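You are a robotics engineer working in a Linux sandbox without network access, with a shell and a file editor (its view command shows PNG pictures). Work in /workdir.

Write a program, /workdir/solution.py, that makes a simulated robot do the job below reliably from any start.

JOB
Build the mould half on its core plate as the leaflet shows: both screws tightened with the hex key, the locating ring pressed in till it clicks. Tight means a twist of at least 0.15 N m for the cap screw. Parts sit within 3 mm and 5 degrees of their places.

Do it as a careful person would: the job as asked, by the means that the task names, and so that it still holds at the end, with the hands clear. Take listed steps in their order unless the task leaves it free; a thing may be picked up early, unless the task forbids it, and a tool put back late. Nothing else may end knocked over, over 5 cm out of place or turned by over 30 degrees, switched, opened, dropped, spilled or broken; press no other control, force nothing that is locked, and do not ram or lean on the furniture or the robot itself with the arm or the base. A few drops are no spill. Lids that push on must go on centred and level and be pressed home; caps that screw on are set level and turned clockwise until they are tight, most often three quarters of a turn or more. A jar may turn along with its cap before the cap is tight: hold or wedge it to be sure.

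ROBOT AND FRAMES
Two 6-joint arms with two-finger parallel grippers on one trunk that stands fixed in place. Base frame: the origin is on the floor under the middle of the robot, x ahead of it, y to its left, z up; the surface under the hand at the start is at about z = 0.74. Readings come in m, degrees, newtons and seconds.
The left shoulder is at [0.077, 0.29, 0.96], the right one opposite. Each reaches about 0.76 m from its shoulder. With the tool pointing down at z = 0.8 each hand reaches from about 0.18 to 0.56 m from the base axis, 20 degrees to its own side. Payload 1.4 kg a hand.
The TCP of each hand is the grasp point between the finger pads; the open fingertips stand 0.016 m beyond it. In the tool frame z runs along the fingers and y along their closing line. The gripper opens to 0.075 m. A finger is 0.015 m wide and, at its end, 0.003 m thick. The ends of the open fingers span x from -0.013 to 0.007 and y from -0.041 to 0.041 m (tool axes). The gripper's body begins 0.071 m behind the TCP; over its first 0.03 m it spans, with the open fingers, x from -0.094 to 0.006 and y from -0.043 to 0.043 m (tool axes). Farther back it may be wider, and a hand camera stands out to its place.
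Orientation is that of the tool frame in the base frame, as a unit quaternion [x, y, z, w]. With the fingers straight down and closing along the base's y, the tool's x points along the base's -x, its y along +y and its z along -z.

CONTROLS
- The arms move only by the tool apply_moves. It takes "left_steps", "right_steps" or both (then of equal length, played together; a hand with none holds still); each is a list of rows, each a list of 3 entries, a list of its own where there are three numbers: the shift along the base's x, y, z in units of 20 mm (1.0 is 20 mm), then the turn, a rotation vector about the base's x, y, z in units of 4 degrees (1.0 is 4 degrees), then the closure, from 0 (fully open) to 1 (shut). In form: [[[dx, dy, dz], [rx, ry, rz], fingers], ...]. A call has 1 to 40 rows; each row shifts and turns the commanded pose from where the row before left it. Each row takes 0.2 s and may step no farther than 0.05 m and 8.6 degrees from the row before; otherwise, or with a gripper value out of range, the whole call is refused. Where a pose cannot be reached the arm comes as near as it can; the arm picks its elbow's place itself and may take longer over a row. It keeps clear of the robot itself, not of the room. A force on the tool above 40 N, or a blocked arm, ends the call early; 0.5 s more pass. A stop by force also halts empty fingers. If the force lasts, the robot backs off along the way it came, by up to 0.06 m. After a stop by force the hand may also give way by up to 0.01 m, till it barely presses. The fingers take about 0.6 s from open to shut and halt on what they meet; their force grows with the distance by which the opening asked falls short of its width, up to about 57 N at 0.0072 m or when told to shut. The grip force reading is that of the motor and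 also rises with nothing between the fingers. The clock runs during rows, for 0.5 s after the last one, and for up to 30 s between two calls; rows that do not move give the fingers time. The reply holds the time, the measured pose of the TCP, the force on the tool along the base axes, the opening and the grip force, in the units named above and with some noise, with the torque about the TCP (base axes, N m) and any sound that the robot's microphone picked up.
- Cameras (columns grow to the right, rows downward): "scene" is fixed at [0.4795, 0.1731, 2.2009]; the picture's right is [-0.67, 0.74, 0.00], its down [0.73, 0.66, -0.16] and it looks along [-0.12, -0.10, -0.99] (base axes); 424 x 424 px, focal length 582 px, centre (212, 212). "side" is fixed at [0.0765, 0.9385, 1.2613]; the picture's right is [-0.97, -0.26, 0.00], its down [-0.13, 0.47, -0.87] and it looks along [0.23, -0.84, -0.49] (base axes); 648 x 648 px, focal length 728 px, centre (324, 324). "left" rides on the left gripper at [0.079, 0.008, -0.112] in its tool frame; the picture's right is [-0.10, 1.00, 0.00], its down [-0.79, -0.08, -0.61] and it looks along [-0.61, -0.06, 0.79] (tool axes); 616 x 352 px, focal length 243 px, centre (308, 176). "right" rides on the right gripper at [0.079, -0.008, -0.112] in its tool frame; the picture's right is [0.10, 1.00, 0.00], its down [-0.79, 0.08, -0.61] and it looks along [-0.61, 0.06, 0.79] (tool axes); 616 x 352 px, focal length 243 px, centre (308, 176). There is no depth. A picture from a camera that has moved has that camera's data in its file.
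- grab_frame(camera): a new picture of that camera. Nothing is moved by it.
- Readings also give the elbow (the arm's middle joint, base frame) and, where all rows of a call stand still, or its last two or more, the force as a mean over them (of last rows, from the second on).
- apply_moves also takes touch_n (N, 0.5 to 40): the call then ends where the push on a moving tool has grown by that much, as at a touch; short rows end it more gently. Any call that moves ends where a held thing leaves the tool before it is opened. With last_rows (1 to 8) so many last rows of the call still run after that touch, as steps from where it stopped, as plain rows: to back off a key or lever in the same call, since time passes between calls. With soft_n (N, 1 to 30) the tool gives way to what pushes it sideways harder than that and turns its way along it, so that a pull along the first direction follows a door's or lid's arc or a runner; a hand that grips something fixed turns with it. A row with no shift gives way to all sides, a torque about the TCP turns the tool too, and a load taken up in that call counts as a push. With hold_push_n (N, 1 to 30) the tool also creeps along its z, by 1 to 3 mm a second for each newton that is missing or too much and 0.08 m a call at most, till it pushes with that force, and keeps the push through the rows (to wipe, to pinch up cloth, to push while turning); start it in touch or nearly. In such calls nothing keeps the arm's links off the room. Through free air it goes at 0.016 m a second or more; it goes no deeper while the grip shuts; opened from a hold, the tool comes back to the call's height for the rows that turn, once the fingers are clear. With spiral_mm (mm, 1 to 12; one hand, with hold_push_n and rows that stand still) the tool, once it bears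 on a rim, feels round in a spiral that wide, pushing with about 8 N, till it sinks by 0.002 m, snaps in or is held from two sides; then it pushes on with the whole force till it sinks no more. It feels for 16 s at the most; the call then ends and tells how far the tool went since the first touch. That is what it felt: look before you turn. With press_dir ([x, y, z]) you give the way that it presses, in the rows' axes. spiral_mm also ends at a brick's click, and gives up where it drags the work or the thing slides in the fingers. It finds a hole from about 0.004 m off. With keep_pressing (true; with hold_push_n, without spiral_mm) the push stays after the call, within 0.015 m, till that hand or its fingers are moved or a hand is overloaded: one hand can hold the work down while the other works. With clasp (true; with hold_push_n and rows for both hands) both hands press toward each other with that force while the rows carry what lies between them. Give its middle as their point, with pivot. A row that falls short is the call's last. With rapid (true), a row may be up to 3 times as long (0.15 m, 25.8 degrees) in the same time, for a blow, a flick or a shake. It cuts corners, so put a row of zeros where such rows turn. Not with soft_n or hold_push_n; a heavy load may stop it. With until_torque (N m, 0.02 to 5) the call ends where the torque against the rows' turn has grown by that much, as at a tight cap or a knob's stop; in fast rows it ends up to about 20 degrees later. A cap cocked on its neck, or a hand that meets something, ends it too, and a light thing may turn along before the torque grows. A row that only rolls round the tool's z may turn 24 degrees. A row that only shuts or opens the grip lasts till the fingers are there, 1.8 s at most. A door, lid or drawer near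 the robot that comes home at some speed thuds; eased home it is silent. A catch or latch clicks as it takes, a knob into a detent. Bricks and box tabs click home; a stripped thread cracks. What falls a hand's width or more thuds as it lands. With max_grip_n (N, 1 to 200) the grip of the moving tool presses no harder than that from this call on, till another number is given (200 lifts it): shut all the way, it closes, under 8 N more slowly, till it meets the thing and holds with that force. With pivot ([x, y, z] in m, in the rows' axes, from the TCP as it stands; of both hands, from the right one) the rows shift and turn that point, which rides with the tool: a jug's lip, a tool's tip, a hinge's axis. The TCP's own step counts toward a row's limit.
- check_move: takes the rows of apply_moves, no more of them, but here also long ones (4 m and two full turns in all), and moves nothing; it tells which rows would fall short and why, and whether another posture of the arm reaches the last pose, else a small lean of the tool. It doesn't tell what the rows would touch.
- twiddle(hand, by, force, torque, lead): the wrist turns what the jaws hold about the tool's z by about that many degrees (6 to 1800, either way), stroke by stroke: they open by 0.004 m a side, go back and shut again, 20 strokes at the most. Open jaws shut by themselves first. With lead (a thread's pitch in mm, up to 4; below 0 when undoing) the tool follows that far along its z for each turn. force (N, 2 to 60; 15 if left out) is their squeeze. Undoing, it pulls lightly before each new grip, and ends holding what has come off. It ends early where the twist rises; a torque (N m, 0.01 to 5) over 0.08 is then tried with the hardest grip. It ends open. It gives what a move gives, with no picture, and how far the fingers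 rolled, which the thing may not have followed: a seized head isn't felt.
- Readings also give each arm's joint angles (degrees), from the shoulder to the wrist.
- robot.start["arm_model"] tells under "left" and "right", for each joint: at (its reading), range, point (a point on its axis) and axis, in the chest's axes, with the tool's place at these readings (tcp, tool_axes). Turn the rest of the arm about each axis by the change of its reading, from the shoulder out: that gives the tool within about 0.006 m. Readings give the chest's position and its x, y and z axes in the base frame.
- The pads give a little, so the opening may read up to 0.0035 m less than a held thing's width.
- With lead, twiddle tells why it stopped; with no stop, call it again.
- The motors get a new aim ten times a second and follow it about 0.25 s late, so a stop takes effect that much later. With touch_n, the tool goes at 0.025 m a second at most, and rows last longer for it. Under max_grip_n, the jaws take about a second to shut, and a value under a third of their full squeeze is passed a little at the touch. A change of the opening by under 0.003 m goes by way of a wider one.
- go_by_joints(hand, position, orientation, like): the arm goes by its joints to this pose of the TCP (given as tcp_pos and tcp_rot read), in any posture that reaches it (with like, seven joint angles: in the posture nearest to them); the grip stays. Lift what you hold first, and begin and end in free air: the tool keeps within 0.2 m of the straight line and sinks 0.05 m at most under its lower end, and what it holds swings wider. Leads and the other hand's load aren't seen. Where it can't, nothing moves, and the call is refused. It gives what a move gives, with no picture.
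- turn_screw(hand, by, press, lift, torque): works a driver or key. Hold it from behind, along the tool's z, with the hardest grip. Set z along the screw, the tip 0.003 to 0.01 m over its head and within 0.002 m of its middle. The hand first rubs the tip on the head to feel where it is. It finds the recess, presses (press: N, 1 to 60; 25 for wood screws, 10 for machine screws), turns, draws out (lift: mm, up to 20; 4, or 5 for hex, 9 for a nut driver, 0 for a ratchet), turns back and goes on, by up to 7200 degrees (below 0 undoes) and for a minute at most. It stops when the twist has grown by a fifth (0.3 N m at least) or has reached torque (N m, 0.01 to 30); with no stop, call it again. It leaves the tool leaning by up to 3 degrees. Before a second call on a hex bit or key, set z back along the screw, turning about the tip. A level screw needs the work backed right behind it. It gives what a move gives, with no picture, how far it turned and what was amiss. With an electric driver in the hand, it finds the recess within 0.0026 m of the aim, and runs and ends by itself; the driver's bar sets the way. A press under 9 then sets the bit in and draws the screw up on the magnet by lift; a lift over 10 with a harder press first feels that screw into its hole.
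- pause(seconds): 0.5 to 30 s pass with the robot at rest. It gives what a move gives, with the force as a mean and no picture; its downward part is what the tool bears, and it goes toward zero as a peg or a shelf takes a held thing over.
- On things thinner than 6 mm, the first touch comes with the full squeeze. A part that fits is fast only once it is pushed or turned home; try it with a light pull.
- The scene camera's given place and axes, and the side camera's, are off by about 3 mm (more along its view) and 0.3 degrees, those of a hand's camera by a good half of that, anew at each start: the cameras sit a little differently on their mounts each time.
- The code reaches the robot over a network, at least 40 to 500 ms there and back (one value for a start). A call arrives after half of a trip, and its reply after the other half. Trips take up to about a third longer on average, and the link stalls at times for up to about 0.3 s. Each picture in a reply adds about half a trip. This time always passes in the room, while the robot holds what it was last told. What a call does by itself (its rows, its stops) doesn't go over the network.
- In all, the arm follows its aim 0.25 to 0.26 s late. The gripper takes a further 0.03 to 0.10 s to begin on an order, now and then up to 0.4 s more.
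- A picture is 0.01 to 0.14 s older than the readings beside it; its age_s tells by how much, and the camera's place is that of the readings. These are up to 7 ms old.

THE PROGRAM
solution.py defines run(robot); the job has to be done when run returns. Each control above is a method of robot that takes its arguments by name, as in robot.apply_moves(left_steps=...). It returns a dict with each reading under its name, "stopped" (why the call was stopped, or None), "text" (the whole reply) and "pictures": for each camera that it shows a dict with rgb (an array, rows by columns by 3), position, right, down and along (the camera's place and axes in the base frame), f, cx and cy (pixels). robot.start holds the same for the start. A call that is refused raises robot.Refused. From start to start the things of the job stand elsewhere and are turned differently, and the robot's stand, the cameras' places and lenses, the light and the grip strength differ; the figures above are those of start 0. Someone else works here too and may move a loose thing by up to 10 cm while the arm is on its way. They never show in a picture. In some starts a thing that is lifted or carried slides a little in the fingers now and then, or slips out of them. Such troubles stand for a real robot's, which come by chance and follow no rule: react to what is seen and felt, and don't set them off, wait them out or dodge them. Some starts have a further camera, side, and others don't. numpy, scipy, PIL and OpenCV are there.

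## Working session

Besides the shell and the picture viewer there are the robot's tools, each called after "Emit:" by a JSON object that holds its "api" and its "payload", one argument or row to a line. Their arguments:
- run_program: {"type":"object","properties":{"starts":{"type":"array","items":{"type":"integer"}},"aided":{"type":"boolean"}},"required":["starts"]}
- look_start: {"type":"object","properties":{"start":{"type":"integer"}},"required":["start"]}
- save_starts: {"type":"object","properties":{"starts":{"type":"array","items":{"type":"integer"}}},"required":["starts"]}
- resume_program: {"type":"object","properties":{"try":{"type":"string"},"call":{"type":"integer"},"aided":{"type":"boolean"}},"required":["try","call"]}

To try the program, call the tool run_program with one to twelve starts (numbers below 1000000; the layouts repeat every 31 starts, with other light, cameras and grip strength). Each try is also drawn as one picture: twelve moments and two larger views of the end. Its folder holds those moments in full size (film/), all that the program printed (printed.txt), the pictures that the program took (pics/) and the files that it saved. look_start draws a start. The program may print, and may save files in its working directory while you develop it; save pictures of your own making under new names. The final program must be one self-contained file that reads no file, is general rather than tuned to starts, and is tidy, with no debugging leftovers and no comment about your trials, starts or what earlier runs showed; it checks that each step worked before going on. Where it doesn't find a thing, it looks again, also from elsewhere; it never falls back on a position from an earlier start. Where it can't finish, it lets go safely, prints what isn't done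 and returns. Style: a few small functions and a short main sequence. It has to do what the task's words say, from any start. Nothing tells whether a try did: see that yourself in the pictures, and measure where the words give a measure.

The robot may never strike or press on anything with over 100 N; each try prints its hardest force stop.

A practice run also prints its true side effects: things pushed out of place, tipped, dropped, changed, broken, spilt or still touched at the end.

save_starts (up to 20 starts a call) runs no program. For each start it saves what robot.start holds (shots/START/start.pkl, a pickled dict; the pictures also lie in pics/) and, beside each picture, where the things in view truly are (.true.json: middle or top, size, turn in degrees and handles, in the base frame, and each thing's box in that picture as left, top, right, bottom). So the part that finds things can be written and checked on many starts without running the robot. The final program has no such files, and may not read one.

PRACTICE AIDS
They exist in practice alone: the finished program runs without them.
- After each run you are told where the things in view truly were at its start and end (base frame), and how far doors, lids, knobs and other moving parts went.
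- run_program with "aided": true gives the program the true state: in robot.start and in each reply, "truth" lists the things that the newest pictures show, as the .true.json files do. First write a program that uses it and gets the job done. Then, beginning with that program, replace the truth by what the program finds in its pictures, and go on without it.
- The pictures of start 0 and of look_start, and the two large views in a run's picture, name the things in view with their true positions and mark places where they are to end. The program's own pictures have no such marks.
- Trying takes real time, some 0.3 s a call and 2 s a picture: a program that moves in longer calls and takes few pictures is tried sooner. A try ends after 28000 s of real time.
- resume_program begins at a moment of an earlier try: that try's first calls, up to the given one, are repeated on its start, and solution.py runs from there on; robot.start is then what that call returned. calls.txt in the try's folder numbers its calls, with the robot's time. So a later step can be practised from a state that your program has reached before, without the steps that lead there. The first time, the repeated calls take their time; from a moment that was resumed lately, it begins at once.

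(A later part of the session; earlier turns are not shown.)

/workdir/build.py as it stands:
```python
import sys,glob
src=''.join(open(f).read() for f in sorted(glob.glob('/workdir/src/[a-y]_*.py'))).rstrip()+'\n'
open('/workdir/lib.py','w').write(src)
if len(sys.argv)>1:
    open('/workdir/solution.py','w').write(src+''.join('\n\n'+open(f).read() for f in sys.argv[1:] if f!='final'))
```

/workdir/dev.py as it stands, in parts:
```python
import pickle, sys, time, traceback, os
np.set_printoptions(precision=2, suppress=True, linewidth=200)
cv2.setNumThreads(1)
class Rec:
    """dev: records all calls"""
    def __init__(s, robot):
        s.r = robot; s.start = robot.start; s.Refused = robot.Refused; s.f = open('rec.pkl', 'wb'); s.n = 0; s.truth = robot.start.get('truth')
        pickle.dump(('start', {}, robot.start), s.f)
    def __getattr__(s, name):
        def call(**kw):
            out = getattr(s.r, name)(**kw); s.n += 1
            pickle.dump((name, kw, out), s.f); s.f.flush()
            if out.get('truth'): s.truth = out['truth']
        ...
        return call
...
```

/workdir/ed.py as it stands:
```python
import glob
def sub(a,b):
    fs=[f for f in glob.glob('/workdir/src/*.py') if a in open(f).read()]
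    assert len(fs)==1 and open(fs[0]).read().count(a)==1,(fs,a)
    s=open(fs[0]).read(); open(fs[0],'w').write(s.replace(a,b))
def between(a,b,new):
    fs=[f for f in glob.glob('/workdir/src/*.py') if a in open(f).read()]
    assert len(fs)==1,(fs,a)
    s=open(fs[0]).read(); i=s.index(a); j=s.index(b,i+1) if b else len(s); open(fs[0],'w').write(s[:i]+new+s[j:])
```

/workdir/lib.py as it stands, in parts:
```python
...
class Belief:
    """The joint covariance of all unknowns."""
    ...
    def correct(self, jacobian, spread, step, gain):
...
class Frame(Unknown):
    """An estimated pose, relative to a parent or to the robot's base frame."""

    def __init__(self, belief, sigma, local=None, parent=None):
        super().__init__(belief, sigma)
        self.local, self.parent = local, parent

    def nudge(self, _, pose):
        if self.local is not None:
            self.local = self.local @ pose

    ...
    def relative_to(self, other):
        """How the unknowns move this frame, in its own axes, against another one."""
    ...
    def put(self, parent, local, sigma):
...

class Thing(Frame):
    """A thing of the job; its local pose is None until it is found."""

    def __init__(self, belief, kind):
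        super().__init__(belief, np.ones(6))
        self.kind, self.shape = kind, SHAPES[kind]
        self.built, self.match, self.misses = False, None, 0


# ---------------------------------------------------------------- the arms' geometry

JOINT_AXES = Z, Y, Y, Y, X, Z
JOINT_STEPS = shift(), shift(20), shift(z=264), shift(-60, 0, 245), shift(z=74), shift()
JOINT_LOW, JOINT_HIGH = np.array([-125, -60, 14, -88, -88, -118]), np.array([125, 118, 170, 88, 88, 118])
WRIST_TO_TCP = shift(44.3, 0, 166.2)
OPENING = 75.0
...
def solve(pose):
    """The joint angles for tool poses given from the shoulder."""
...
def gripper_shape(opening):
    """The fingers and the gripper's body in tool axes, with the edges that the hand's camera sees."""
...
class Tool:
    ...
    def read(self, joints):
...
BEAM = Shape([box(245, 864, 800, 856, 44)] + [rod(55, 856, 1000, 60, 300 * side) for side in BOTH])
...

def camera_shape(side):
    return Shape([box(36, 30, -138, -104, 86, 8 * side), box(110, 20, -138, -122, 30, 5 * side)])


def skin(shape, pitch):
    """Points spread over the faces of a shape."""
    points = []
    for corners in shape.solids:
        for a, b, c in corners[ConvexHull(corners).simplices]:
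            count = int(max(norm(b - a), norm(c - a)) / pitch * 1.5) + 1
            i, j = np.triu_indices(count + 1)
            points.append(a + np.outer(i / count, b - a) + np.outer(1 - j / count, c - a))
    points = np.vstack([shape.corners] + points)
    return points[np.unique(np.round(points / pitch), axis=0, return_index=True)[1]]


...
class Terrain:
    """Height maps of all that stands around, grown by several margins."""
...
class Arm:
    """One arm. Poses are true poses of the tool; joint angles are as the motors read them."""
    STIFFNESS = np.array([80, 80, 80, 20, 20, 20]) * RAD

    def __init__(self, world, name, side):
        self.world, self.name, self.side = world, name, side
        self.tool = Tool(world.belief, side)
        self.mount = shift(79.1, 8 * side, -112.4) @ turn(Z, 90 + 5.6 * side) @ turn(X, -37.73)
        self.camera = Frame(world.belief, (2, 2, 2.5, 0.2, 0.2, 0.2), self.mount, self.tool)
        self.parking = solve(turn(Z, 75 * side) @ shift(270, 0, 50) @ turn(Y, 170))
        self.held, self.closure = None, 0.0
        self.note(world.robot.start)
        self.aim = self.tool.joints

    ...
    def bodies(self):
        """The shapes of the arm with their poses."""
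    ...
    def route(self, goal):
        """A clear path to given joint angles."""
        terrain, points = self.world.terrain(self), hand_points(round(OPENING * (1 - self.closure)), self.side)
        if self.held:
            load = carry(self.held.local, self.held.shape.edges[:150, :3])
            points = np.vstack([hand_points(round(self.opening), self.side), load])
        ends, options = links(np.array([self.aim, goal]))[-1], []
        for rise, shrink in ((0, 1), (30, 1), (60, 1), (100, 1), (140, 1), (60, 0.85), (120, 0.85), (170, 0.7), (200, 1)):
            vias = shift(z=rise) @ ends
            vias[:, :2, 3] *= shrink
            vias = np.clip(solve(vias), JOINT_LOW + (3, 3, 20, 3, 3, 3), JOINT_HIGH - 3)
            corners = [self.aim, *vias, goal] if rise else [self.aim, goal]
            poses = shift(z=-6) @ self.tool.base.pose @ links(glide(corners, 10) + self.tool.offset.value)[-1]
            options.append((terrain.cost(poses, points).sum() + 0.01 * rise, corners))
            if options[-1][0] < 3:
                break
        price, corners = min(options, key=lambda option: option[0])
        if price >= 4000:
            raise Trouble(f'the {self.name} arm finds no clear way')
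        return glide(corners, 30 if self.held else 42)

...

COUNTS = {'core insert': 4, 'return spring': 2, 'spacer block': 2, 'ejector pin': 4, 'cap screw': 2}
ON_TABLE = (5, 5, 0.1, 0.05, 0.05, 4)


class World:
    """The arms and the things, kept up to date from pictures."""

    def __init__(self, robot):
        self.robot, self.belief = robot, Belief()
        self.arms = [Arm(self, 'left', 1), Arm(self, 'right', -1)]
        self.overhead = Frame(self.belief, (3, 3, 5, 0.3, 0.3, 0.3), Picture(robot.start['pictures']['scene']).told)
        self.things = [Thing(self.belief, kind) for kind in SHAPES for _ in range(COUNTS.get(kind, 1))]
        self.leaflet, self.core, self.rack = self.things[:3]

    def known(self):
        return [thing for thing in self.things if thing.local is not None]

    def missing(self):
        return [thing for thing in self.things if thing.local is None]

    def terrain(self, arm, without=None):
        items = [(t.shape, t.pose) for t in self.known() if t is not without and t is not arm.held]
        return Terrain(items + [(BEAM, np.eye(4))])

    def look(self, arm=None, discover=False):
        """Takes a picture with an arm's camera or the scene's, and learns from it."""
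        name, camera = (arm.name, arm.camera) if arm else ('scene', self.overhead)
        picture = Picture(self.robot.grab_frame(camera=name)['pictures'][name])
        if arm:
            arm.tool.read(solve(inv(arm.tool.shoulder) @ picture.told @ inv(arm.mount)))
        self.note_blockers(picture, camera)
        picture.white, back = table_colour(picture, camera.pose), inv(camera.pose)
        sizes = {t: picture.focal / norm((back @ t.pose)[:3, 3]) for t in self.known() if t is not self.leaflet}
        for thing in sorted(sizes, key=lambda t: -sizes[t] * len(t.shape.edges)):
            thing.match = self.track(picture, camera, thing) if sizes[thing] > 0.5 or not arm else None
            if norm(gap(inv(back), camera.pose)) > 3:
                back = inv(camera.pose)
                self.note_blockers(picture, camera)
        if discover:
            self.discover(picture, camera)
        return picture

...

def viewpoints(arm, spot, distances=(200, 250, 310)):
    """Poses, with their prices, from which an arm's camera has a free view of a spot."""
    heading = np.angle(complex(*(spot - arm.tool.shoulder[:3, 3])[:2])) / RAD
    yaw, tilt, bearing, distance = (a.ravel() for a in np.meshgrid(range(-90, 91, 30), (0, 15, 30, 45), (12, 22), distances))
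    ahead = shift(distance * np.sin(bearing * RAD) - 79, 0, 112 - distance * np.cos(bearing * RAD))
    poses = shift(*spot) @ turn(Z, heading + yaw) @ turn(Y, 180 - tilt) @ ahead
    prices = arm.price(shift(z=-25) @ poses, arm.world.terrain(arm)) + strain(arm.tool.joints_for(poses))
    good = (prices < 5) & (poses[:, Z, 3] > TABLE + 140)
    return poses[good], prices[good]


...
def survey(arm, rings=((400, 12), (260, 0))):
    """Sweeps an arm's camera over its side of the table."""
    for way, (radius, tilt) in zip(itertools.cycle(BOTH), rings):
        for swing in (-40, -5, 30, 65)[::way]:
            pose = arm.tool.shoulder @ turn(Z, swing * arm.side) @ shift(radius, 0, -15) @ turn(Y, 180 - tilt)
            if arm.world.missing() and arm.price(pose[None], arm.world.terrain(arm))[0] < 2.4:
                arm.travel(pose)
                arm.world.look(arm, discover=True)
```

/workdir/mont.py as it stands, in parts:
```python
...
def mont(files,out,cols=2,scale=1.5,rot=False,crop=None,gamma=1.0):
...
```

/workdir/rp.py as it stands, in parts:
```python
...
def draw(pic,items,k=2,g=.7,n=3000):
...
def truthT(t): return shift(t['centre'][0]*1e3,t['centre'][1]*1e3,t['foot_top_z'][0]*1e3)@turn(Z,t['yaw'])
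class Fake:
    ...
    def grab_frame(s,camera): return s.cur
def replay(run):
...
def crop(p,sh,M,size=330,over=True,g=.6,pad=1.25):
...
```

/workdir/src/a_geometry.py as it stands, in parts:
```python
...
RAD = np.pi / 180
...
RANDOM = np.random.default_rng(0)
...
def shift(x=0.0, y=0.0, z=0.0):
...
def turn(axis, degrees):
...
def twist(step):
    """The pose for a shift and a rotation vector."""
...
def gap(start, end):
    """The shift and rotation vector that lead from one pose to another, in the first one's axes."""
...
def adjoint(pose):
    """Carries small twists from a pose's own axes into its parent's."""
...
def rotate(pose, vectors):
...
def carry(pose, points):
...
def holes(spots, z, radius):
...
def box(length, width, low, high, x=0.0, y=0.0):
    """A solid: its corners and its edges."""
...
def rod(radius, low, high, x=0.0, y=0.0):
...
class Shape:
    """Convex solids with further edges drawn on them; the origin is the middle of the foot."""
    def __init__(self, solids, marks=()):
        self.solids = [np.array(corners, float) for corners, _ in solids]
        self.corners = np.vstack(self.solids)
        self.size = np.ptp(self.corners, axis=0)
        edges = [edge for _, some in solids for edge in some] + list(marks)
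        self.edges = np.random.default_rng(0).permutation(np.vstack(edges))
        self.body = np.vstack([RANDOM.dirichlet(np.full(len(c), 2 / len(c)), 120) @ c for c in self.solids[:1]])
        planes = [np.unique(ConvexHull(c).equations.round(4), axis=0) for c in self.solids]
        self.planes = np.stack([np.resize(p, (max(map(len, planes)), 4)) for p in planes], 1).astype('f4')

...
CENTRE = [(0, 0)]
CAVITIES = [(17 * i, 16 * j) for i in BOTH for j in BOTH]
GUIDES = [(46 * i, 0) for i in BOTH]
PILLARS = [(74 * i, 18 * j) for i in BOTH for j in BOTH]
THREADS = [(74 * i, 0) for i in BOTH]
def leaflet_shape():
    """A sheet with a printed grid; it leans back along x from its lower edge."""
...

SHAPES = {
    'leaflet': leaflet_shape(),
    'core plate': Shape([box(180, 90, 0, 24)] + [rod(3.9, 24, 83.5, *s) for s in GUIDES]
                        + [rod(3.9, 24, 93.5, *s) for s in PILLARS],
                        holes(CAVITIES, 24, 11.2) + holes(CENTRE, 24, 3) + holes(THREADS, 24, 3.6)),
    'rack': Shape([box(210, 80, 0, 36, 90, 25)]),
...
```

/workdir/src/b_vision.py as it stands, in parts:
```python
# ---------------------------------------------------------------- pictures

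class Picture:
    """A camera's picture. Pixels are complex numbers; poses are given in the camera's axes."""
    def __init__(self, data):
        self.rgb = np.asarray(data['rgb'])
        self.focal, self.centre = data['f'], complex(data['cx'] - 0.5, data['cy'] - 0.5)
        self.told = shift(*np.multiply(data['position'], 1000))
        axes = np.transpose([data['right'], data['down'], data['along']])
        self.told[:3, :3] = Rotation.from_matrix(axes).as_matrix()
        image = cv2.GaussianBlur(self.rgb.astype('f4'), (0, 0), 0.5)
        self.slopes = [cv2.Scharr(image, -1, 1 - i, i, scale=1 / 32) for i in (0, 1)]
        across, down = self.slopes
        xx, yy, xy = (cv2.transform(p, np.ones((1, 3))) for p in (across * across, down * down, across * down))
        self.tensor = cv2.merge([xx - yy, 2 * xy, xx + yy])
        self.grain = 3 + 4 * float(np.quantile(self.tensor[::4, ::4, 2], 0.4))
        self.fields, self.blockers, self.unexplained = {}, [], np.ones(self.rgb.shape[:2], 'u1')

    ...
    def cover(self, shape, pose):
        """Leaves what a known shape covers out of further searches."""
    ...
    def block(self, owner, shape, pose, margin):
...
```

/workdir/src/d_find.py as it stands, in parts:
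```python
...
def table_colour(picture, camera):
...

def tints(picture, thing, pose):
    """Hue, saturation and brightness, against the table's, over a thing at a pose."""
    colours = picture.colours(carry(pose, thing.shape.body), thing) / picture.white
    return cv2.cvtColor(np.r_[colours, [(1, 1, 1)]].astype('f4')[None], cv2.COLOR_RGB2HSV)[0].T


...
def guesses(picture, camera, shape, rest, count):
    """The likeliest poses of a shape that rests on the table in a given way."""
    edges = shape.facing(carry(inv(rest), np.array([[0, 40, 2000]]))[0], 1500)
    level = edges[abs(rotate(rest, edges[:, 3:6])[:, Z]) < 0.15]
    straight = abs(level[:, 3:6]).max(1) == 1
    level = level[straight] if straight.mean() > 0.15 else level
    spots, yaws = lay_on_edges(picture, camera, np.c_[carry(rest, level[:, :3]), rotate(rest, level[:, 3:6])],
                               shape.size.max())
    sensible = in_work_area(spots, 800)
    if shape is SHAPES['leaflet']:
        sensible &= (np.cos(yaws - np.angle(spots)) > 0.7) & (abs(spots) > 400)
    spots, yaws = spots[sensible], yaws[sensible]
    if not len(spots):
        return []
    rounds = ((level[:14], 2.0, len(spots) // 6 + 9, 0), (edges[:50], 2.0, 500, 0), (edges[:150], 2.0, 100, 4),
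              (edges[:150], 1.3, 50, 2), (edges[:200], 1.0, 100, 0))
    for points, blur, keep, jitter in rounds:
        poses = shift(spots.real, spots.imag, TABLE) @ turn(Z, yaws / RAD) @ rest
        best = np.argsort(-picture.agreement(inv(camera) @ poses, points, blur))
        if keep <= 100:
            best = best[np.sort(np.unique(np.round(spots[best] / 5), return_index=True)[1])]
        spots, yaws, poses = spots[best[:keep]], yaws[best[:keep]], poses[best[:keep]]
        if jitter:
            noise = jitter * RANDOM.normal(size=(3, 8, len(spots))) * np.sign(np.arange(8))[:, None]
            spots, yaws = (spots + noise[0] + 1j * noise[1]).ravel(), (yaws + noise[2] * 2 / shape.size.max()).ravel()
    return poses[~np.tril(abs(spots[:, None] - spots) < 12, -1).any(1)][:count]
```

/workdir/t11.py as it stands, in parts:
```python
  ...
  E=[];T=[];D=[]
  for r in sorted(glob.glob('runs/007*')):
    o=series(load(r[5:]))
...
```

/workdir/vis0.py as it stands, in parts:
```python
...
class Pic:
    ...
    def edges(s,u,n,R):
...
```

```bash
cd /workdir && python - <<'E'
from ed import *
between("SHAPES = {",None,'''# hue: the middle of a coloured thing's hues; grips: (width, yaw, height of the fingertips, offsets along x);
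# seats: where it goes on the core plate; gates: heights over the seat at which it enters a hole.
Kind = collections.namedtuple('Kind', 'shape hue grips seats gates', defaults=(None, (), (), ()))


def seats(spots, z):
    return [shift(x, y, z) for x, y in spots]


PLATE_GRIPS = [(56, 0, 1.5, (0, 12, -12, 25, -25, 40, -40))]
KINDS = {
    'leaflet': Kind(leaflet_shape()),
    'core plate': Kind(Shape([box(180, 90, 0, 24)] + [rod(3.9, 24, 83.5, *s) for s in GUIDES]
                             + [rod(3.9, 24, 93.5, *s) for s in PILLARS],
                             holes(CAVITIES, 24, 11.2) + holes(CENTRE, 24, 3) + holes(THREADS, 24, 3.6))),
    'rack': Kind(Shape([box(210, 80, 0, 36, 90, 24)])),
    'clamp plate': Kind(Shape([box(180, 56, 0, 12)], holes(PILLARS + THREADS, 12, 4.6) + holes(CENTRE, 12, 19.1)),
                        None, PLATE_GRIPS, seats(CENTRE, 86), (8,)),
    'pin retainer': Kind(Shape([box(116, 56, 0, 12)], holes(GUIDES, 12, 4) + holes(CAVITIES + CENTRE, 12, 6.2)),
                         2, PLATE_GRIPS, seats(CENTRE, 60), (24,)),
    'ejector plate': Kind(Shape([box(116, 56, 0, 9)], holes(GUIDES, 9, 4.1)),
                          222, PLATE_GRIPS, seats(CENTRE, 72), (12,)),
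    'support plate': Kind(Shape([box(116, 56, 0, 10)], holes(GUIDES, 10, 4) + holes(CAVITIES + CENTRE, 10, 3.15)),
                          None, PLATE_GRIPS, seats(CENTRE, 24), (60,)),
    'spacer block': Kind(Shape([box(24, 56, 0, 62)], holes([(0, -18), (0, 0), (0, 18)], 62, 4.1)),
                         None, [(56, 0, 47, (0,)), (24, 90, 50, (0,))], seats(THREADS, 24), (70,)),
    'locating ring': Kind(Shape([rod(19, 0, 12)], holes(CENTRE, 12, 8)),
                          42, [(38, 0, 4.5, (0,))], seats(CENTRE, 94), (4,)),
    'core insert': Kind(Shape([rod(10.8, 15.3, 22.6), rod(8.6, 0, 15.3)], holes(CENTRE, 22.6, 3.8)),
                        22, [(22, 0, 15.5, (0,))], seats(CAVITIES, 1), (23, 15.5)),
    'return spring': Kind(Shape([rod(9.6, 0, 26)], holes(CENTRE, 26, 4.6)),
                          45, [(19, 0, 14, (0,))], seats(GUIDES, 34), (50,)),
    'sprue puller': Kind(Shape([rod(5.7, 51, 57), rod(2.85, 0, 51)]),
                         None, [(12, 0, 50, (0,))], seats(CENTRE, 15), (57, 51, 19, 9)),
    'ejector pin': Kind(Shape([rod(5.6, 63, 69), rod(2.85, 0, 63)]),
                        None, [(12, 0, 62, (0,))], seats(CAVITIES, 3), (69, 63, 31, 21)),
    'cap screw': Kind(Shape([rod(6, 81.6, 88.8), rod(3.55, 0, 81.6)]),
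                      None, [(12, 0, 80, (0,))], seats(THREADS, 16.4), (81.6, 69.6)),
    'hex key': Kind(Shape([box(68, 14, 72, 87), rod(3, 0, 72)]), 18, [(15, 0, 70, (0, 15, -15))]),
}
RACK_PLACES = {'ejector pin': seats([(0, 0), (45, 0), (90, 0), (135, 0)], 6), 'sprue puller': seats([(180, 0)], 6),
               'cap screw': seats([(22.5, 48), (67.5, 48)], 6), 'hex key': seats([(140, 48)], 6)}


def joined(items):
    """One shape from several with their poses."""
    return Shape([(carry(pose, corners), []) for shape, pose in items for corners in shape.solids],
                 [np.c_[carry(pose, shape.edges[:, :3]), rotate(pose, shape.edges[:, 3:6]), shape.edges[:, 6]]
                  for shape, pose in items])


''')
between("        self.body = np.vstack","        planes = [np.unique(","""        self.body = RANDOM.dirichlet(np.full(len(self.solids[0]), 2 / len(self.solids[0])), 150) @ self.solids[0]
        self.body[::2, Z] = self.solids[0][:, Z].max()
""")
sub("shape is SHAPES['leaflet']","shape is KINDS['leaflet'].shape")
sub("""        if self.local is not None:
            self.local = self.local @ pose""","""        self.local = self.local @ pose""")
sub("def __init__(self, belief, sigma, local=None, parent=None):","def __init__(self, belief, sigma, local, parent=None):")
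between("class Thing(Frame):","# ------",'''class Thing(Frame):
    """A thing of the job."""

    def __init__(self, belief, name):
        super().__init__(belief, np.ones(6), np.eye(4))
        self.name, self.kind, self.shape = name, KINDS[name], KINDS[name].shape
        self.lost, self.seen = True, None

    @property
    def known(self):
        return not self.lost and getattr(self.parent, 'known', True)


''')
between("def tints(",None,'''def looks_like(picture, thing, pose):
    """Whether the colours at a pose, taken against the table's, can be those of a thing."""
    colours = picture.colours(carry(pose, thing.shape.body), thing) / picture.white
    if len(colours) < 15 or thing.name in ('leaflet', 'sprue puller'):
        return True
    hue, saturation, value = cv2.cvtColor(colours.astype('f4')[None], cv2.COLOR_RGB2HSV)[0].T
    if thing.kind.hue is not None:
        return np.mean((abs((hue - thing.kind.hue + 180) % 360 - 180) < 10) & (saturation > 0.4)) > 0.25
    if thing.name in ('spacer block', 'cap screw'):
        return np.mean((value < 0.6) & (saturation * value < 0.15)) > 0.5
    return np.mean((saturation < 0.3) & (value > 0.2)) > 0.5


''')
between("def camera_shape(side):","def skin",'''def camera_shape(side):
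    cube = carry(shift(79.1, 8 * side, -112.4) @ turn(Y, -37.7), box(24, 26, -25, 0)[0])
    return Shape([(cube, []), box(110, 20, -138, -122, 30, 5 * side)])


''')
sub("np.array([80, 80, 80, 20, 20, 20]) * RAD","np.array([80, 80, 80, 40, 10, 10]) * RAD")
between("COUNTS = {","def viewpoints",'''ON_TABLE = (5, 5, 0.1, 0.05, 0.05, 4)
IN_HOLE = (0.3, 0.3, 0.3, 0.8, 0.8, 3)


class World:
    """The arms and the things, kept up to date from pictures."""

    def __init__(self, robot):
        self.robot, self.belief = robot, Belief()
        self.arms = [Arm(self, 'left', 1), Arm(self, 'right', -1)]
        self.overhead = Frame(self.belief, (3, 3, 5, 0.3, 0.3, 0.3), Picture(robot.start['pictures']['scene']).told)
        self.things = [Thing(self.belief, name) for name, kind in KINDS.items() for _ in kind.seats or [None]]
        self.leaflet, self.core, self.rack = self.things[:3]
        for name, places in RACK_PLACES.items():
            for thing, place in zip(self.named(name), places):
                thing.put(self.rack, place, IN_HOLE)
                thing.lost = False

    def named(self, name):
        return [thing for thing in self.things if thing.name == name]

    def known(self):
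        return [thing for thing in self.things if thing.known]

    def missing(self):
        return [thing for thing in self.things if thing.lost]

    def terrain(self, *without):
        without += tuple(arm.held for arm in self.arms)
        return Terrain([(t.shape, t.pose) for t in self.known() if t not in without] + [(BEAM, np.eye(4))])

    def look(self, arm=None, discover=True):
        """Takes a picture with an arm's camera or the scene's, and learns from it."""
        name, camera = (arm.name, arm.camera) if arm else ('scene', self.overhead)
        picture = Picture(self.robot.grab_frame(camera=name)['pictures'][name])
        if arm:
            arm.tool.read(solve(inv(arm.tool.shoulder) @ picture.told @ inv(arm.mount)))
            if arm.opening > OPENING - 0.7:
                self.track(picture, camera, arm.fingers)
        self.note_blockers(picture, camera)
        picture.white, pose = table_colour(picture, camera.pose), camera.pose
        scale = {t: picture.focal / norm((t.pose - pose)[:3, 3]) for t in self.known() if t is not self.leaflet}
        for thing in sorted(scale, key=lambda t: -scale[t] * len(t.shape.edges)):
            thing.seen = self.track(picture, camera, thing) if scale[thing] > 0.55 or not arm else None
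            if thing.seen is False and not thing.parent and arm:
                thing.lost = discover
            if norm(gap(pose, camera.pose)) > 3:
                pose = camera.pose
                self.note_blockers(picture, camera)
        if discover and self.missing():
            self.discover(picture, camera)
        return picture

    def note_blockers(self, picture, camera):
        picture.blockers, back = [], inv(camera.pose)
        for arm in self.arms:
            own = camera is arm.camera
            for shape, pose in arm.bodies()[:1] if own else arm.bodies():
                picture.block(arm, shape, back @ pose, 1.2 if own else 15)
        picture.block(self, BEAM, back, 8)
        for thing in self.known():
            picture.block(thing, thing.shape, back @ thing.pose, 8 if thing is self.leaflet else -0.6)

    def track(self, picture, camera, thing):
        """Fits a thing where it is expected: True if it is there, False if not, None if that can't be told."""
        pose, jacobian = inv(camera.pose) @ thing.pose, thing.relative_to(camera)
        ray = np.r_[inv(pose)[:3, 3], 0, 0, 0]
        blur = np.outer(ray, ray) * (0.25 * norm(ray) / picture.focal / thing.shape.size.max()) ** 2
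        spread = jacobian @ self.belief.cov @ jacobian.T + blur + np.diag([norm(ray) / 2000] * 3 + [0.05] * 3) ** 2
        match = thing.match = picture.match(thing.shape, pose, spread, thing)
        if not match:
            return None
        if match.support < 0.33 or match.surprise > 50 or not looks_like(picture, thing, pose @ twist(match.step)):
            return False if match.share > 0.55 else None
        self.belief.correct(jacobian, spread, match.step, match.gain)
        return True if match.share > 0.25 else None

    def discover(self, picture, camera):
        """Looks for the things that are missing."""
        self.note_blockers(picture, camera)
        for _, shape, back, _, _ in picture.blockers:
            picture.cover(shape, inv(back))
        for name in dict.fromkeys(thing.name for thing in self.missing()):
            spare = [thing for thing in self.named(name) if thing.lost]
            load = [(thing.shape, thing.local) for thing in self.things if thing.parent is spare[0]]
            shape = joined([(spare[0].shape, np.eye(4))] + load) if load else spare[0].shape
            for thing, pose in zip(spare, sightings(picture, camera.pose, spare[0], shape)):
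                if thing is self.core and pose[:3, X] @ thing.pose[:3, X] < 0:
                    pose = pose @ turn(Z, 180)
                thing.put(None, pose, ON_TABLE)
                thing.lost = False
                thing.seen = thing is self.leaflet or self.track(picture, camera, thing)
                self.note_blockers(picture, camera)
                picture.cover(shape, inv(camera.pose) @ thing.pose)


def sightings(picture, camera, thing, shape):
    """The poses at which a picture shows such a thing, the clearest first."""
    found = []
    for pose in guesses(picture, camera, shape, np.eye(4), 10):
        match = picture.match(shape, inv(camera) @ pose, np.diag([4, 4, 1, 0.4, 0.4, 2]) ** 2)
        if match and match.share > 0.55 and match.support * match.share ** 0.3 > (0.42 if thing.name == 'leaflet' else 0.52):
            pose = pose @ twist(match.step * (1, 1, 0, 0, 0, 1))
            if looks_like(picture, thing, inv(camera) @ pose):
                found.append((match.support * match.share ** 0.3, pose))
    poses = [pose for _, pose in sorted(found, key=lambda item: -item[0])]
    return [a for i, a in enumerate(poses) if all(norm((a - b)[:3, 3]) > 0.9 * shape.size[Y] for b in poses[:i])]


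''')
sub("        self.held, self.closure = None, 0.0\n","""        self.fingers = Thing(world.belief, 'fingers', Kind(gripper_shape(OPENING)))
        self.fingers.put(self.tool, np.eye(4), np.full(6, 0.02))
        self.held, self.closure = None, 0.0
""")
sub("def __init__(self, belief, name):","def __init__(self, belief, name, kind):")
sub("name, KINDS[name], KINDS[name].shape","name, kind, kind.shape")
sub("Thing(self.belief, name) for","Thing(self.belief, name, kind) for")
sub("('leaflet', 'sprue puller')","('leaflet', 'sprue puller', 'fingers')")
sub("        self.fields, self.blockers, self.unexplained","        self.white = np.full(3, 150.0)\n        self.fields, self.blockers, self.unexplained")
sub("self.world.terrain(self),","self.world.terrain(),")
sub("poses, arm.world.terrain(arm))","poses, arm.world.terrain())")
sub("arm.world.terrain(arm))[0]","arm.world.terrain())[0]")
E
python build.py; cat > t12.py <<'E'
from dims import *
V=[]
for i in range(0,31):
    s=pickle.load(open(f'shots/{i}/start.pkl','rb'))
    for h,sd in (('left',1),('right',-1)): V.append((Picture(s['pictures'][h]),inv(shift(79.1,8*sd,-112.4)@turn(Z,90+5.6*sd)@turn(X,-37.73))))
sh=gripper_shape(75); R=[]; ims=[]
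for p,M in V:
    A=adjoint(inv(M)); S=A@np.diag([2,2,2.5,.2,.2,.2])**2@A.T; m=p.match(sh,M,S); R.append([*m.step,m.support,m.surprise,*np.sqrt(np.diag(inv(inv(S)+m.gain)))[:3]])
    if len(ims)<2: ims.append(draw(p,[(0,sh,M@twist(m.step))],4)[440:1150,480:2050])
R=np.array(R); print(R[::2].mean(0),R[1::2].mean(0),R.std(0),sep='\n'); mont(ims,'v/a.png',1,1)
E
python t12.py
```

```text
[ 0.39  0.14 -2.36  0.05 -0.24  0.02  0.78  3.71  0.14  0.12  0.44]
[ 0.12 -0.27 -2.29 -0.05 -0.27 -0.02  0.78  3.77  0.14  0.12  0.44]
[1.36 1.1  1.68 0.08 0.05 0.05 0.04 1.99 0.01 0.01 0.04]Traceback (most recent call last):
  File "<stdin>", line 2, in <module>
  File "/workdir/ed.py", line 8, in between
    assert len(fs)==1,(fs,a)
           ^^^^^^^^^^
AssertionError: (['/workdir/src/a_geometry.py', '/workdir/src/e_terrain.py'], 'SHAPES = {')
```

View /workdir/v/a.png

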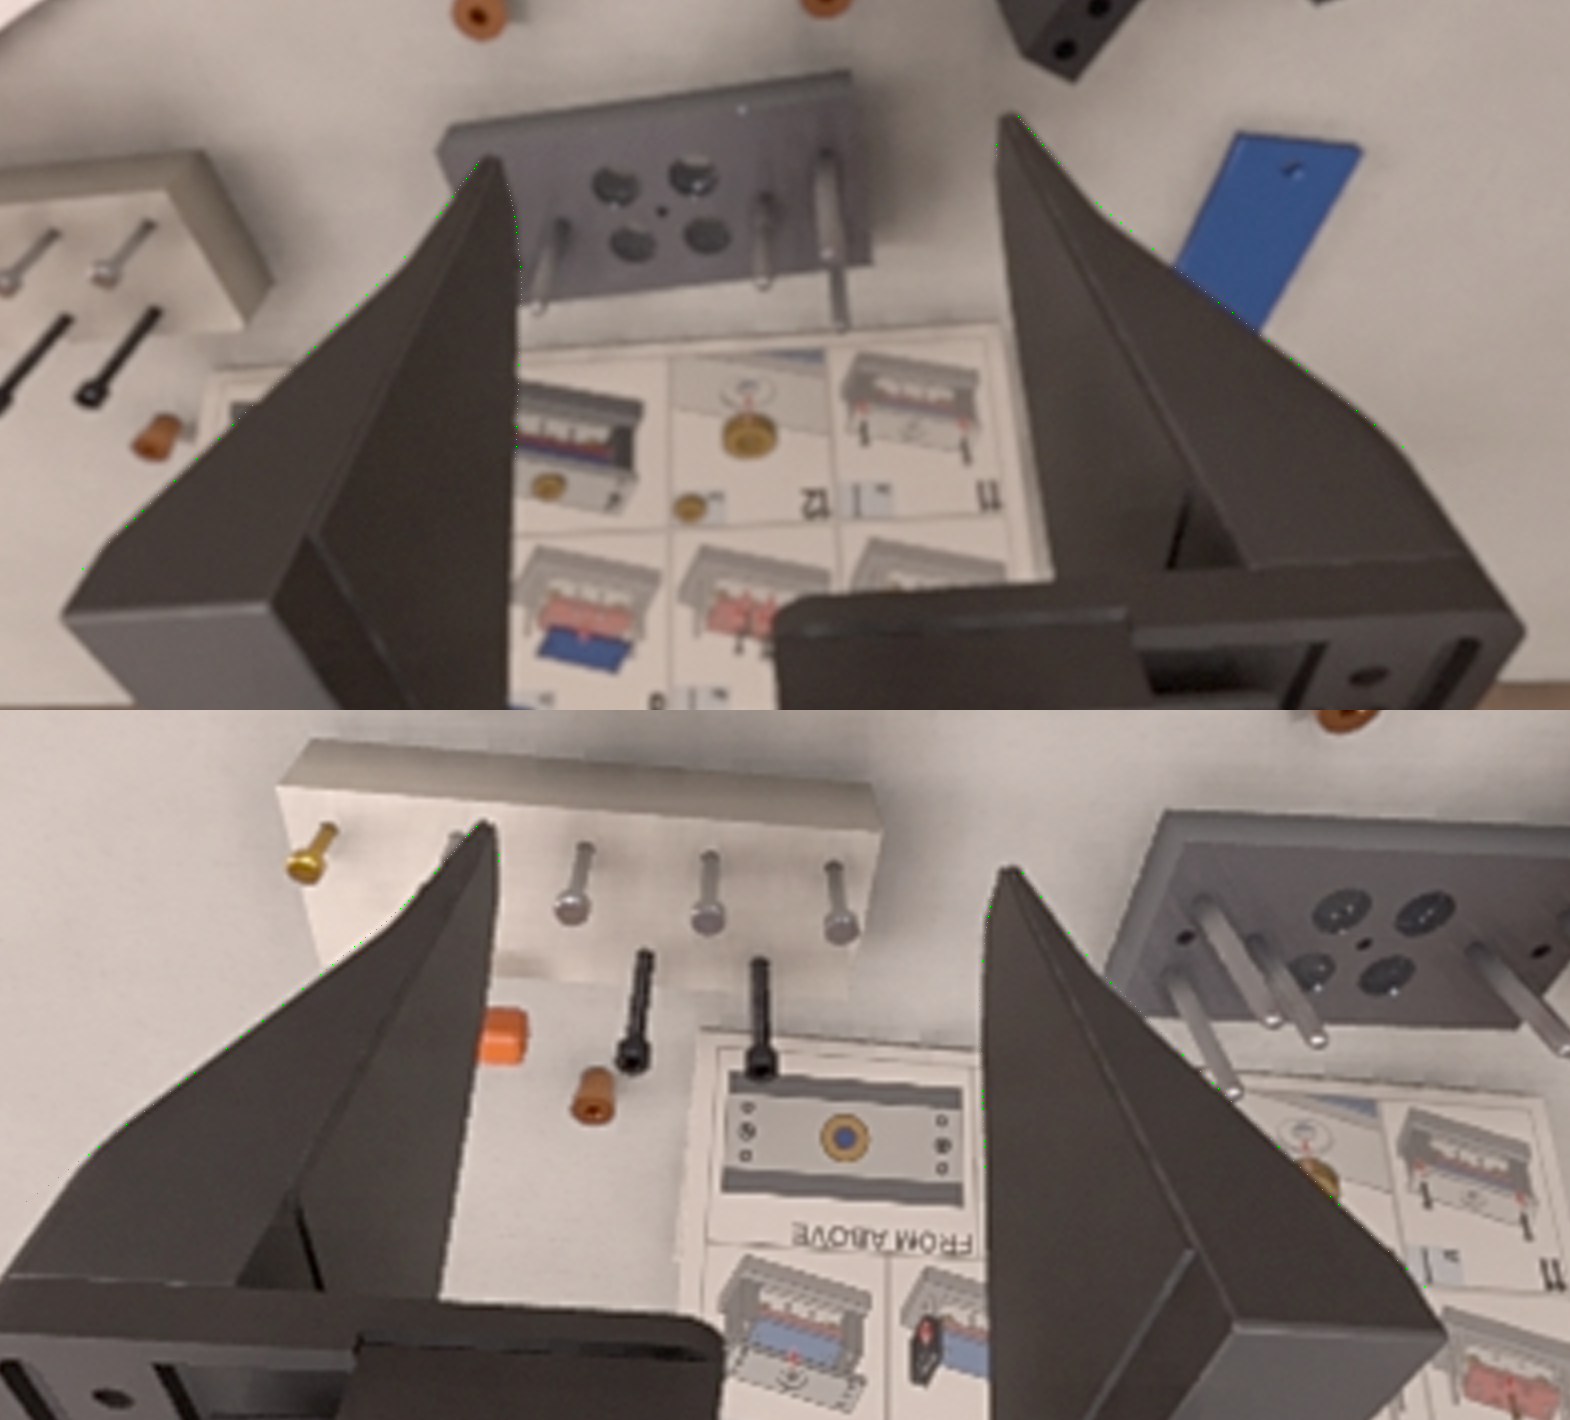

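```bash
ls -t /tmp/bash_jobs.$UID/ | head -3; ls /tmp/bash_jobs.$UID/$(ls -t /tmp/bash_jobs.$UID/ | sed -n 2p)
```

```text
97586bfb78eb
97586bfb78eb
```

```bash
cd /workdir && cat > ed.py <<'E'
import glob
def _f(a):
    fs=[f for f in glob.glob('/workdir/src/*.py')+['/workdir/dev.py'] if a in open(f).read()]
    if len(fs)==1 and open(fs[0]).read().count(a)==1: return fs[0]
    print('EDIT FAILED',fs,a[:90])
def sub(a,b):
    f=_f(a)
    if f: s=open(f).read(); open(f,'w').write(s.replace(a,b))
def between(a,b,new):
    f=_f(a)
    if f:
        s=open(f).read(); i=s.index(a); j=s.find(b,i+1) if b else len(s)
        if j<0: print('EDIT FAILED end',b); open('/tmp/failed.txt','w').write(new)
        else: open(f,'w').write(s[:i]+new+s[j:])
E
python - <<'E'
from ed import *
between("SHAPES = {\n",None,'''# hue: the middle of a coloured thing's hues; grips: (width, yaw, height of the fingertips, offsets along x);
# seats: where it goes on the core plate; gates: heights over the seat at which it enters a hole.
Kind = collections.namedtuple('Kind', 'shape hue grips seats gates', defaults=(None, (), (), ()))


def seats(spots, z):
    return [shift(x, y, z) for x, y in spots]


PLATE_GRIPS = [(56, 0, 1.5, (0, 12, -12, 25, -25, 40, -40))]
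KINDS = {
    'leaflet': Kind(leaflet_shape()),
    'core plate': Kind(Shape([box(180, 90, 0, 24)] + [rod(3.9, 24, 83.5, *s) for s in GUIDES]
                             + [rod(3.9, 24, 93.5, *s) for s in PILLARS],
                             holes(CAVITIES, 24, 11.2) + holes(CENTRE, 24, 3) + holes(THREADS, 24, 3.6))),
    'rack': Kind(Shape([box(210, 80, 0, 36, 90, 24)])),
    'clamp plate': Kind(Shape([box(180, 56, 0, 12)], holes(PILLARS + THREADS, 12, 4.6) + holes(CENTRE, 12, 19.1)),
                        None, PLATE_GRIPS, seats(CENTRE, 86), (8,)),
    'pin retainer': Kind(Shape([box(116, 56, 0, 12)], holes(GUIDES, 12, 4) + holes(CAVITIES + CENTRE, 12, 6.2)),
                         2, PLATE_GRIPS, seats(CENTRE, 60), (24,)),
    'ejector plate': Kind(Shape([box(116, 56, 0, 9)], holes(GUIDES, 9, 4.1)),
                          222, PLATE_GRIPS, seats(CENTRE, 72), (12,)),
    'support plate': Kind(Shape([box(116, 56, 0, 10)], holes(GUIDES, 10, 4) + holes(CAVITIES + CENTRE, 10, 3.15)),
                          None, PLATE_GRIPS, seats(CENTRE, 24), (60,)),
    'spacer block': Kind(Shape([box(24, 56, 0, 62)], holes([(0, -18), (0, 0), (0, 18)], 62, 4.1)),
                         None, [(56, 0, 47, (0,)), (24, 90, 50, (0,))], seats(THREADS, 24), (70,)),
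    'locating ring': Kind(Shape([rod(19, 0, 12)], holes(CENTRE, 12, 8)),
                          42, [(38, 0, 4.5, (0,))], seats(CENTRE, 94), (4,)),
    'core insert': Kind(Shape([rod(10.8, 15.3, 22.6), rod(8.6, 0, 15.3)], holes(CENTRE, 22.6, 3.8)),
                        22, [(22, 0, 15.5, (0,))], seats(CAVITIES, 1), (23, 15.5)),
    'return spring': Kind(Shape([rod(9.6, 0, 26)], holes(CENTRE, 26, 4.6)),
                          45, [(19, 0, 14, (0,))], seats(GUIDES, 34), (50,)),
    'sprue puller': Kind(Shape([rod(5.7, 51, 57), rod(2.85, 0, 51)]),
                         None, [(12, 0, 50, (0,))], seats(CENTRE, 15), (57, 51, 19, 9)),
    'ejector pin': Kind(Shape([rod(5.6, 63, 69), rod(2.85, 0, 63)]),
                        None, [(12, 0, 62, (0,))], seats(CAVITIES, 3), (69, 63, 31, 21)),
    'cap screw': Kind(Shape([rod(6, 81.6, 88.8), rod(3.55, 0, 81.6)]),
                      None, [(12, 0, 80, (0,))], seats(THREADS, 16.4), (81.6, 69.6)),
    'hex key': Kind(Shape([box(68, 14, 72, 87), rod(3, 0, 72)]), 18, [(15, 0, 70, (0, 15, -15))]),
}
RACK_PLACES = {'ejector pin': seats([(0, 0), (45, 0), (90, 0), (135, 0)], 6), 'sprue puller': seats([(180, 0)], 6),
               'cap screw': seats([(22.5, 48), (67.5, 48)], 6), 'hex key': seats([(140, 48)], 6)}


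def joined(items):
    """One shape from several with their poses."""
    return Shape([(carry(pose, corners), []) for shape, pose in items for corners in shape.solids],
                 [np.c_[carry(pose, shape.edges[:, :3]), rotate(pose, shape.edges[:, 3:6]), shape.edges[:, 6]]
                  for shape, pose in items])


''')
between("        self.body = np.vstack","        planes = [np.unique(","""        self.body = RANDOM.dirichlet(np.full(len(self.solids[0]), 2 / len(self.solids[0])), 150) @ self.solids[0]
        self.body[::2, Z] = self.solids[0][:, Z].max()
""")
sub("shape is SHAPES['leaflet']","shape is KINDS['leaflet'].shape")
sub("""        if self.local is not None:
            self.local = self.local @ pose""","""        self.local = self.local @ pose""")
sub("def __init__(self, belief, sigma, local=None, parent=None):","def __init__(self, belief, sigma, local, parent=None):")
between("class Thing(Frame):","# ------",'''class Thing(Frame):
    """A thing of the job."""

    def __init__(self, belief, name, kind):
        super().__init__(belief, np.ones(6), np.eye(4))
        self.name, self.kind, self.shape = name, kind, kind.shape
        self.lost, self.seen, self.match = True, None, None

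    @property
    def known(self):
        return not self.lost and getattr(self.parent, 'known', True)


''')
between("def tints(",None,'''def looks_like(picture, thing, pose):
    """Whether the colours at a pose, taken against the table's, can be those of a thing."""
    colours = picture.colours(carry(pose, thing.shape.body), thing) / picture.white
    if len(colours) < 15 or thing.name in ('leaflet', 'sprue puller', 'fingers'):
        return True
    hue, saturation, value = cv2.cvtColor(colours.astype('f4')[None], cv2.COLOR_RGB2HSV)[0].T
    if thing.kind.hue is not None:
        return np.mean((abs((hue - thing.kind.hue + 180) % 360 - 180) < 10) & (saturation > 0.4)) > 0.25
    if thing.name in ('spacer block', 'cap screw'):
        return np.mean((value < 0.6) & (saturation * value < 0.15)) > 0.5
    return np.mean((saturation < 0.3) & (value > 0.2)) > 0.5


''')
between("def camera_shape(side):","def skin",'''def camera_shape(side):
    cube = carry(shift(79.1, 8 * side, -112.4) @ turn(Y, -37.7), box(24, 26, -25, 0)[0])
    return Shape([(cube, []), box(110, 20, -138, -122, 30, 5 * side)])


''')
sub("np.array([80, 80, 80, 20, 20, 20]) * RAD","np.array([80, 80, 80, 40, 10, 10]) * RAD")
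between("COUNTS = {","def viewpoints",'''ON_TABLE = (5, 5, 0.1, 0.05, 0.05, 4)
IN_HOLE = (0.3, 0.3, 0.3, 0.8, 0.8, 3)


class World:
    """The arms and the things, kept up to date from pictures."""

    def __init__(self, robot):
        self.robot, self.belief = robot, Belief()
        self.arms = [Arm(self, 'left', 1), Arm(self, 'right', -1)]
        self.overhead = Frame(self.belief, (3, 3, 5, 0.3, 0.3, 0.3), Picture(robot.start['pictures']['scene']).told)
        self.things = [Thing(self.belief, name, kind) for name, kind in KINDS.items() for _ in kind.seats or [None]]
        self.leaflet, self.core, self.rack = self.things[:3]
        for name, places in RACK_PLACES.items():
            for thing, place in zip(self.named(name), places):
                thing.put(self.rack, place, IN_HOLE)
                thing.lost = False

    def named(self, name):
        return [thing for thing in self.things if thing.name == name]

    def known(self):
        return [thing for thing in self.things if thing.known]

    def missing(self):
        return [thing for thing in self.things if thing.lost]

    def terrain(self, *without):
        without += tuple(arm.held for arm in self.arms)
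        return Terrain([(t.shape, t.pose) for t in self.known() if t not in without] + [(BEAM, np.eye(4))])

    def look(self, arm=None, discover=True):
        """Takes a picture with an arm's camera or the scene's, and learns from it."""
        name, camera = (arm.name, arm.camera) if arm else ('scene', self.overhead)
        picture = Picture(self.robot.grab_frame(camera=name)['pictures'][name])
        if arm:
            arm.tool.read(solve(inv(arm.tool.shoulder) @ picture.told @ inv(arm.mount)))
            if arm.opening > OPENING - 0.7:
                self.track(picture, camera, arm.fingers)
        self.note_blockers(picture, camera)
        picture.white, pose = table_colour(picture, camera.pose), camera.pose
        scale = {t: picture.focal / norm((t.pose - pose)[:3, 3]) for t in self.known() if t is not self.leaflet}
        for thing in sorted(scale, key=lambda t: -scale[t] * len(t.shape.edges)):
            thing.seen = self.track(picture, camera, thing) if scale[thing] > 0.55 or not arm else None
            if thing.seen is False and not thing.parent and arm:
                thing.lost = discover
            if norm(gap(pose, camera.pose)) > 3:
                pose = camera.pose
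                self.note_blockers(picture, camera)
        if discover and self.missing():
            self.discover(picture, camera)
        return picture

    def note_blockers(self, picture, camera):
        picture.blockers, back = [], inv(camera.pose)
        for arm in self.arms:
            own = camera is arm.camera
            for shape, pose in arm.bodies()[:1] if own else arm.bodies():
                picture.block(arm, shape, back @ pose, 1.2 if own else 15)
        picture.block(self, BEAM, back, 8)
        for thing in self.known():
            picture.block(thing, thing.shape, back @ thing.pose, 8 if thing is self.leaflet else -0.6)

    def track(self, picture, camera, thing):
        """Fits a thing where it is expected: True if it is there, False if not, None if that can't be told."""
        pose, jacobian = inv(camera.pose) @ thing.pose, thing.relative_to(camera)
        ray = np.r_[inv(pose)[:3, 3], 0, 0, 0]
        blur = np.outer(ray, ray) * (0.25 * norm(ray) / picture.focal / thing.shape.size.max()) ** 2
        spread = jacobian @ self.belief.cov @ jacobian.T + blur + np.diag([norm(ray) / 2000] * 3 + [0.05] * 3) ** 2
        match = thing.match = picture.match(thing.shape, pose, spread, thing)
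        if not match:
            return None
        if match.support < 0.33 or match.surprise > 50 or not looks_like(picture, thing, pose @ twist(match.step)):
            return False if match.share > 0.55 else None
        self.belief.correct(jacobian, spread, match.step, match.gain)
        return True if match.share > 0.25 else None

    def discover(self, picture, camera):
        """Looks for the things that are missing."""
        self.note_blockers(picture, camera)
        for _, shape, back, _, _ in picture.blockers:
            picture.cover(shape, inv(back))
        for name in dict.fromkeys(thing.name for thing in self.missing()):
            spare = [thing for thing in self.named(name) if thing.lost]
            load = [(thing.shape, thing.local) for thing in self.things if thing.parent is spare[0]]
            shape = joined([(spare[0].shape, np.eye(4))] + load) if load else spare[0].shape
            for thing, pose in zip(spare, sightings(picture, camera.pose, spare[0], shape)):
                if thing is self.core and pose[:3, X] @ thing.pose[:3, X] < 0:
                    pose = pose @ turn(Z, 180)
                thing.put(None, pose, ON_TABLE)
                thing.lost = False
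                thing.seen = thing is self.leaflet or self.track(picture, camera, thing)
                self.note_blockers(picture, camera)
                picture.cover(shape, inv(camera.pose) @ thing.pose)


def sightings(picture, camera, thing, shape):
    """The poses at which a picture shows such a thing, the clearest first."""
    found = []
    for pose in guesses(picture, camera, shape, np.eye(4), 10):
        match = picture.match(shape, inv(camera) @ pose, np.diag([4, 4, 1, 0.4, 0.4, 2]) ** 2)
        if match and match.share > 0.55 and match.support * match.share ** 0.3 > (0.42 if thing.name == 'leaflet' else 0.52):
            pose = pose @ twist(match.step * (1, 1, 0, 0, 0, 1))
            if looks_like(picture, thing, inv(camera) @ pose):
                found.append((match.support * match.share ** 0.3, pose))
    poses = [pose for _, pose in sorted(found, key=lambda item: -item[0])]
    return [a for i, a in enumerate(poses) if all(norm((a - b)[:3, 3]) > 0.9 * shape.size[Y] for b in poses[:i])]


''')
sub("        self.held, self.closure = None, 0.0\n","""        self.fingers = Thing(world.belief, 'fingers', Kind(gripper_shape(OPENING)))
        self.fingers.put(self.tool, twist((0.25, 0, -2.33, 0, -0.25, 0)), np.full(6, 0.02))
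        self.held, self.closure = None, 0.0
""")
sub("        self.fields, self.blockers, self.unexplained","        self.white = np.full(3, 150.0)\n        self.fields, self.blockers, self.unexplained")
sub("self.world.terrain(self),","self.world.terrain(),")
sub("poses, arm.world.terrain(arm))","poses, arm.world.terrain())")
sub("arm.world.terrain(arm))[0]","arm.world.terrain())[0]")
E
python build.py; cat > t9.py <<'E'
from rp import *
D=[]; ims=[]
def rep(w):
    bad=[t['name'] for t in w.robot.start['truth'] if not any(x.name==t['name'] and norm((x.pose-truthT(t))[:3,3])<25 for x in w.known())]
    return 'miss %s bad %s'%([t.name[:9] for t in w.missing()],bad)
for r in sorted(glob.glob('runs/007*')):
  last=None
  for i,(w,a) in enumerate(replay(r[5:])):
    p=w.look(a,discover=i not in (1,15)); s=rep(w)
    if s!=last: print(r[-2:],i,s); last=s
    t=w.named('locating ring')[0]
    if a and t.seen and t.match.share>.9: D.append((r,t.name,w.robot.cur['pictures'][a.name],inv(a.camera.pose)@t.pose,a.side))
  w.robot=None; pickle.dump(w,open(f'/tmp/w{r[-2:]}.pkl','wb'))
pickle.dump(D,open('views2.pkl','wb'))
mont([crop(Picture(d[2]),KINDS[d[1]].shape,d[3],260) for d in sorted(D,key=lambda d:norm(d[3][:3,3]))[:12:2]],'v/a.png',6,1)
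E
time python t9.py
```

```text
Traceback (most recent call last):
  File "/workdir/t9.py", line 9, in <module>
    p=w.look(a,discover=i not in (1,15)); s=rep(w)
  File "/workdir/lib.py", line 828, in look
    self.discover(picture, camera)
    ~~~~~~~~~~~~~^^^^^^^^^^^^^^^^^
  File "/workdir/lib.py", line 864, in discover
    for thing, pose in zip(spare, sightings(picture, camera.pose, spare[0], shape)):
                                  ~~~~~~~~~^^^^^^^^^^^^^^^^^^^^^^^^^^^^^^^^^^^^^^^
  File "/workdir/lib.py", line 877, in sightings
    for pose in guesses(picture, camera, shape, np.eye(4), 10):
                ^^^^^^^
NameError: name 'guesses' is not defined

real	0m0.402s
user	0m0.340s
sys	0m0.049s
```

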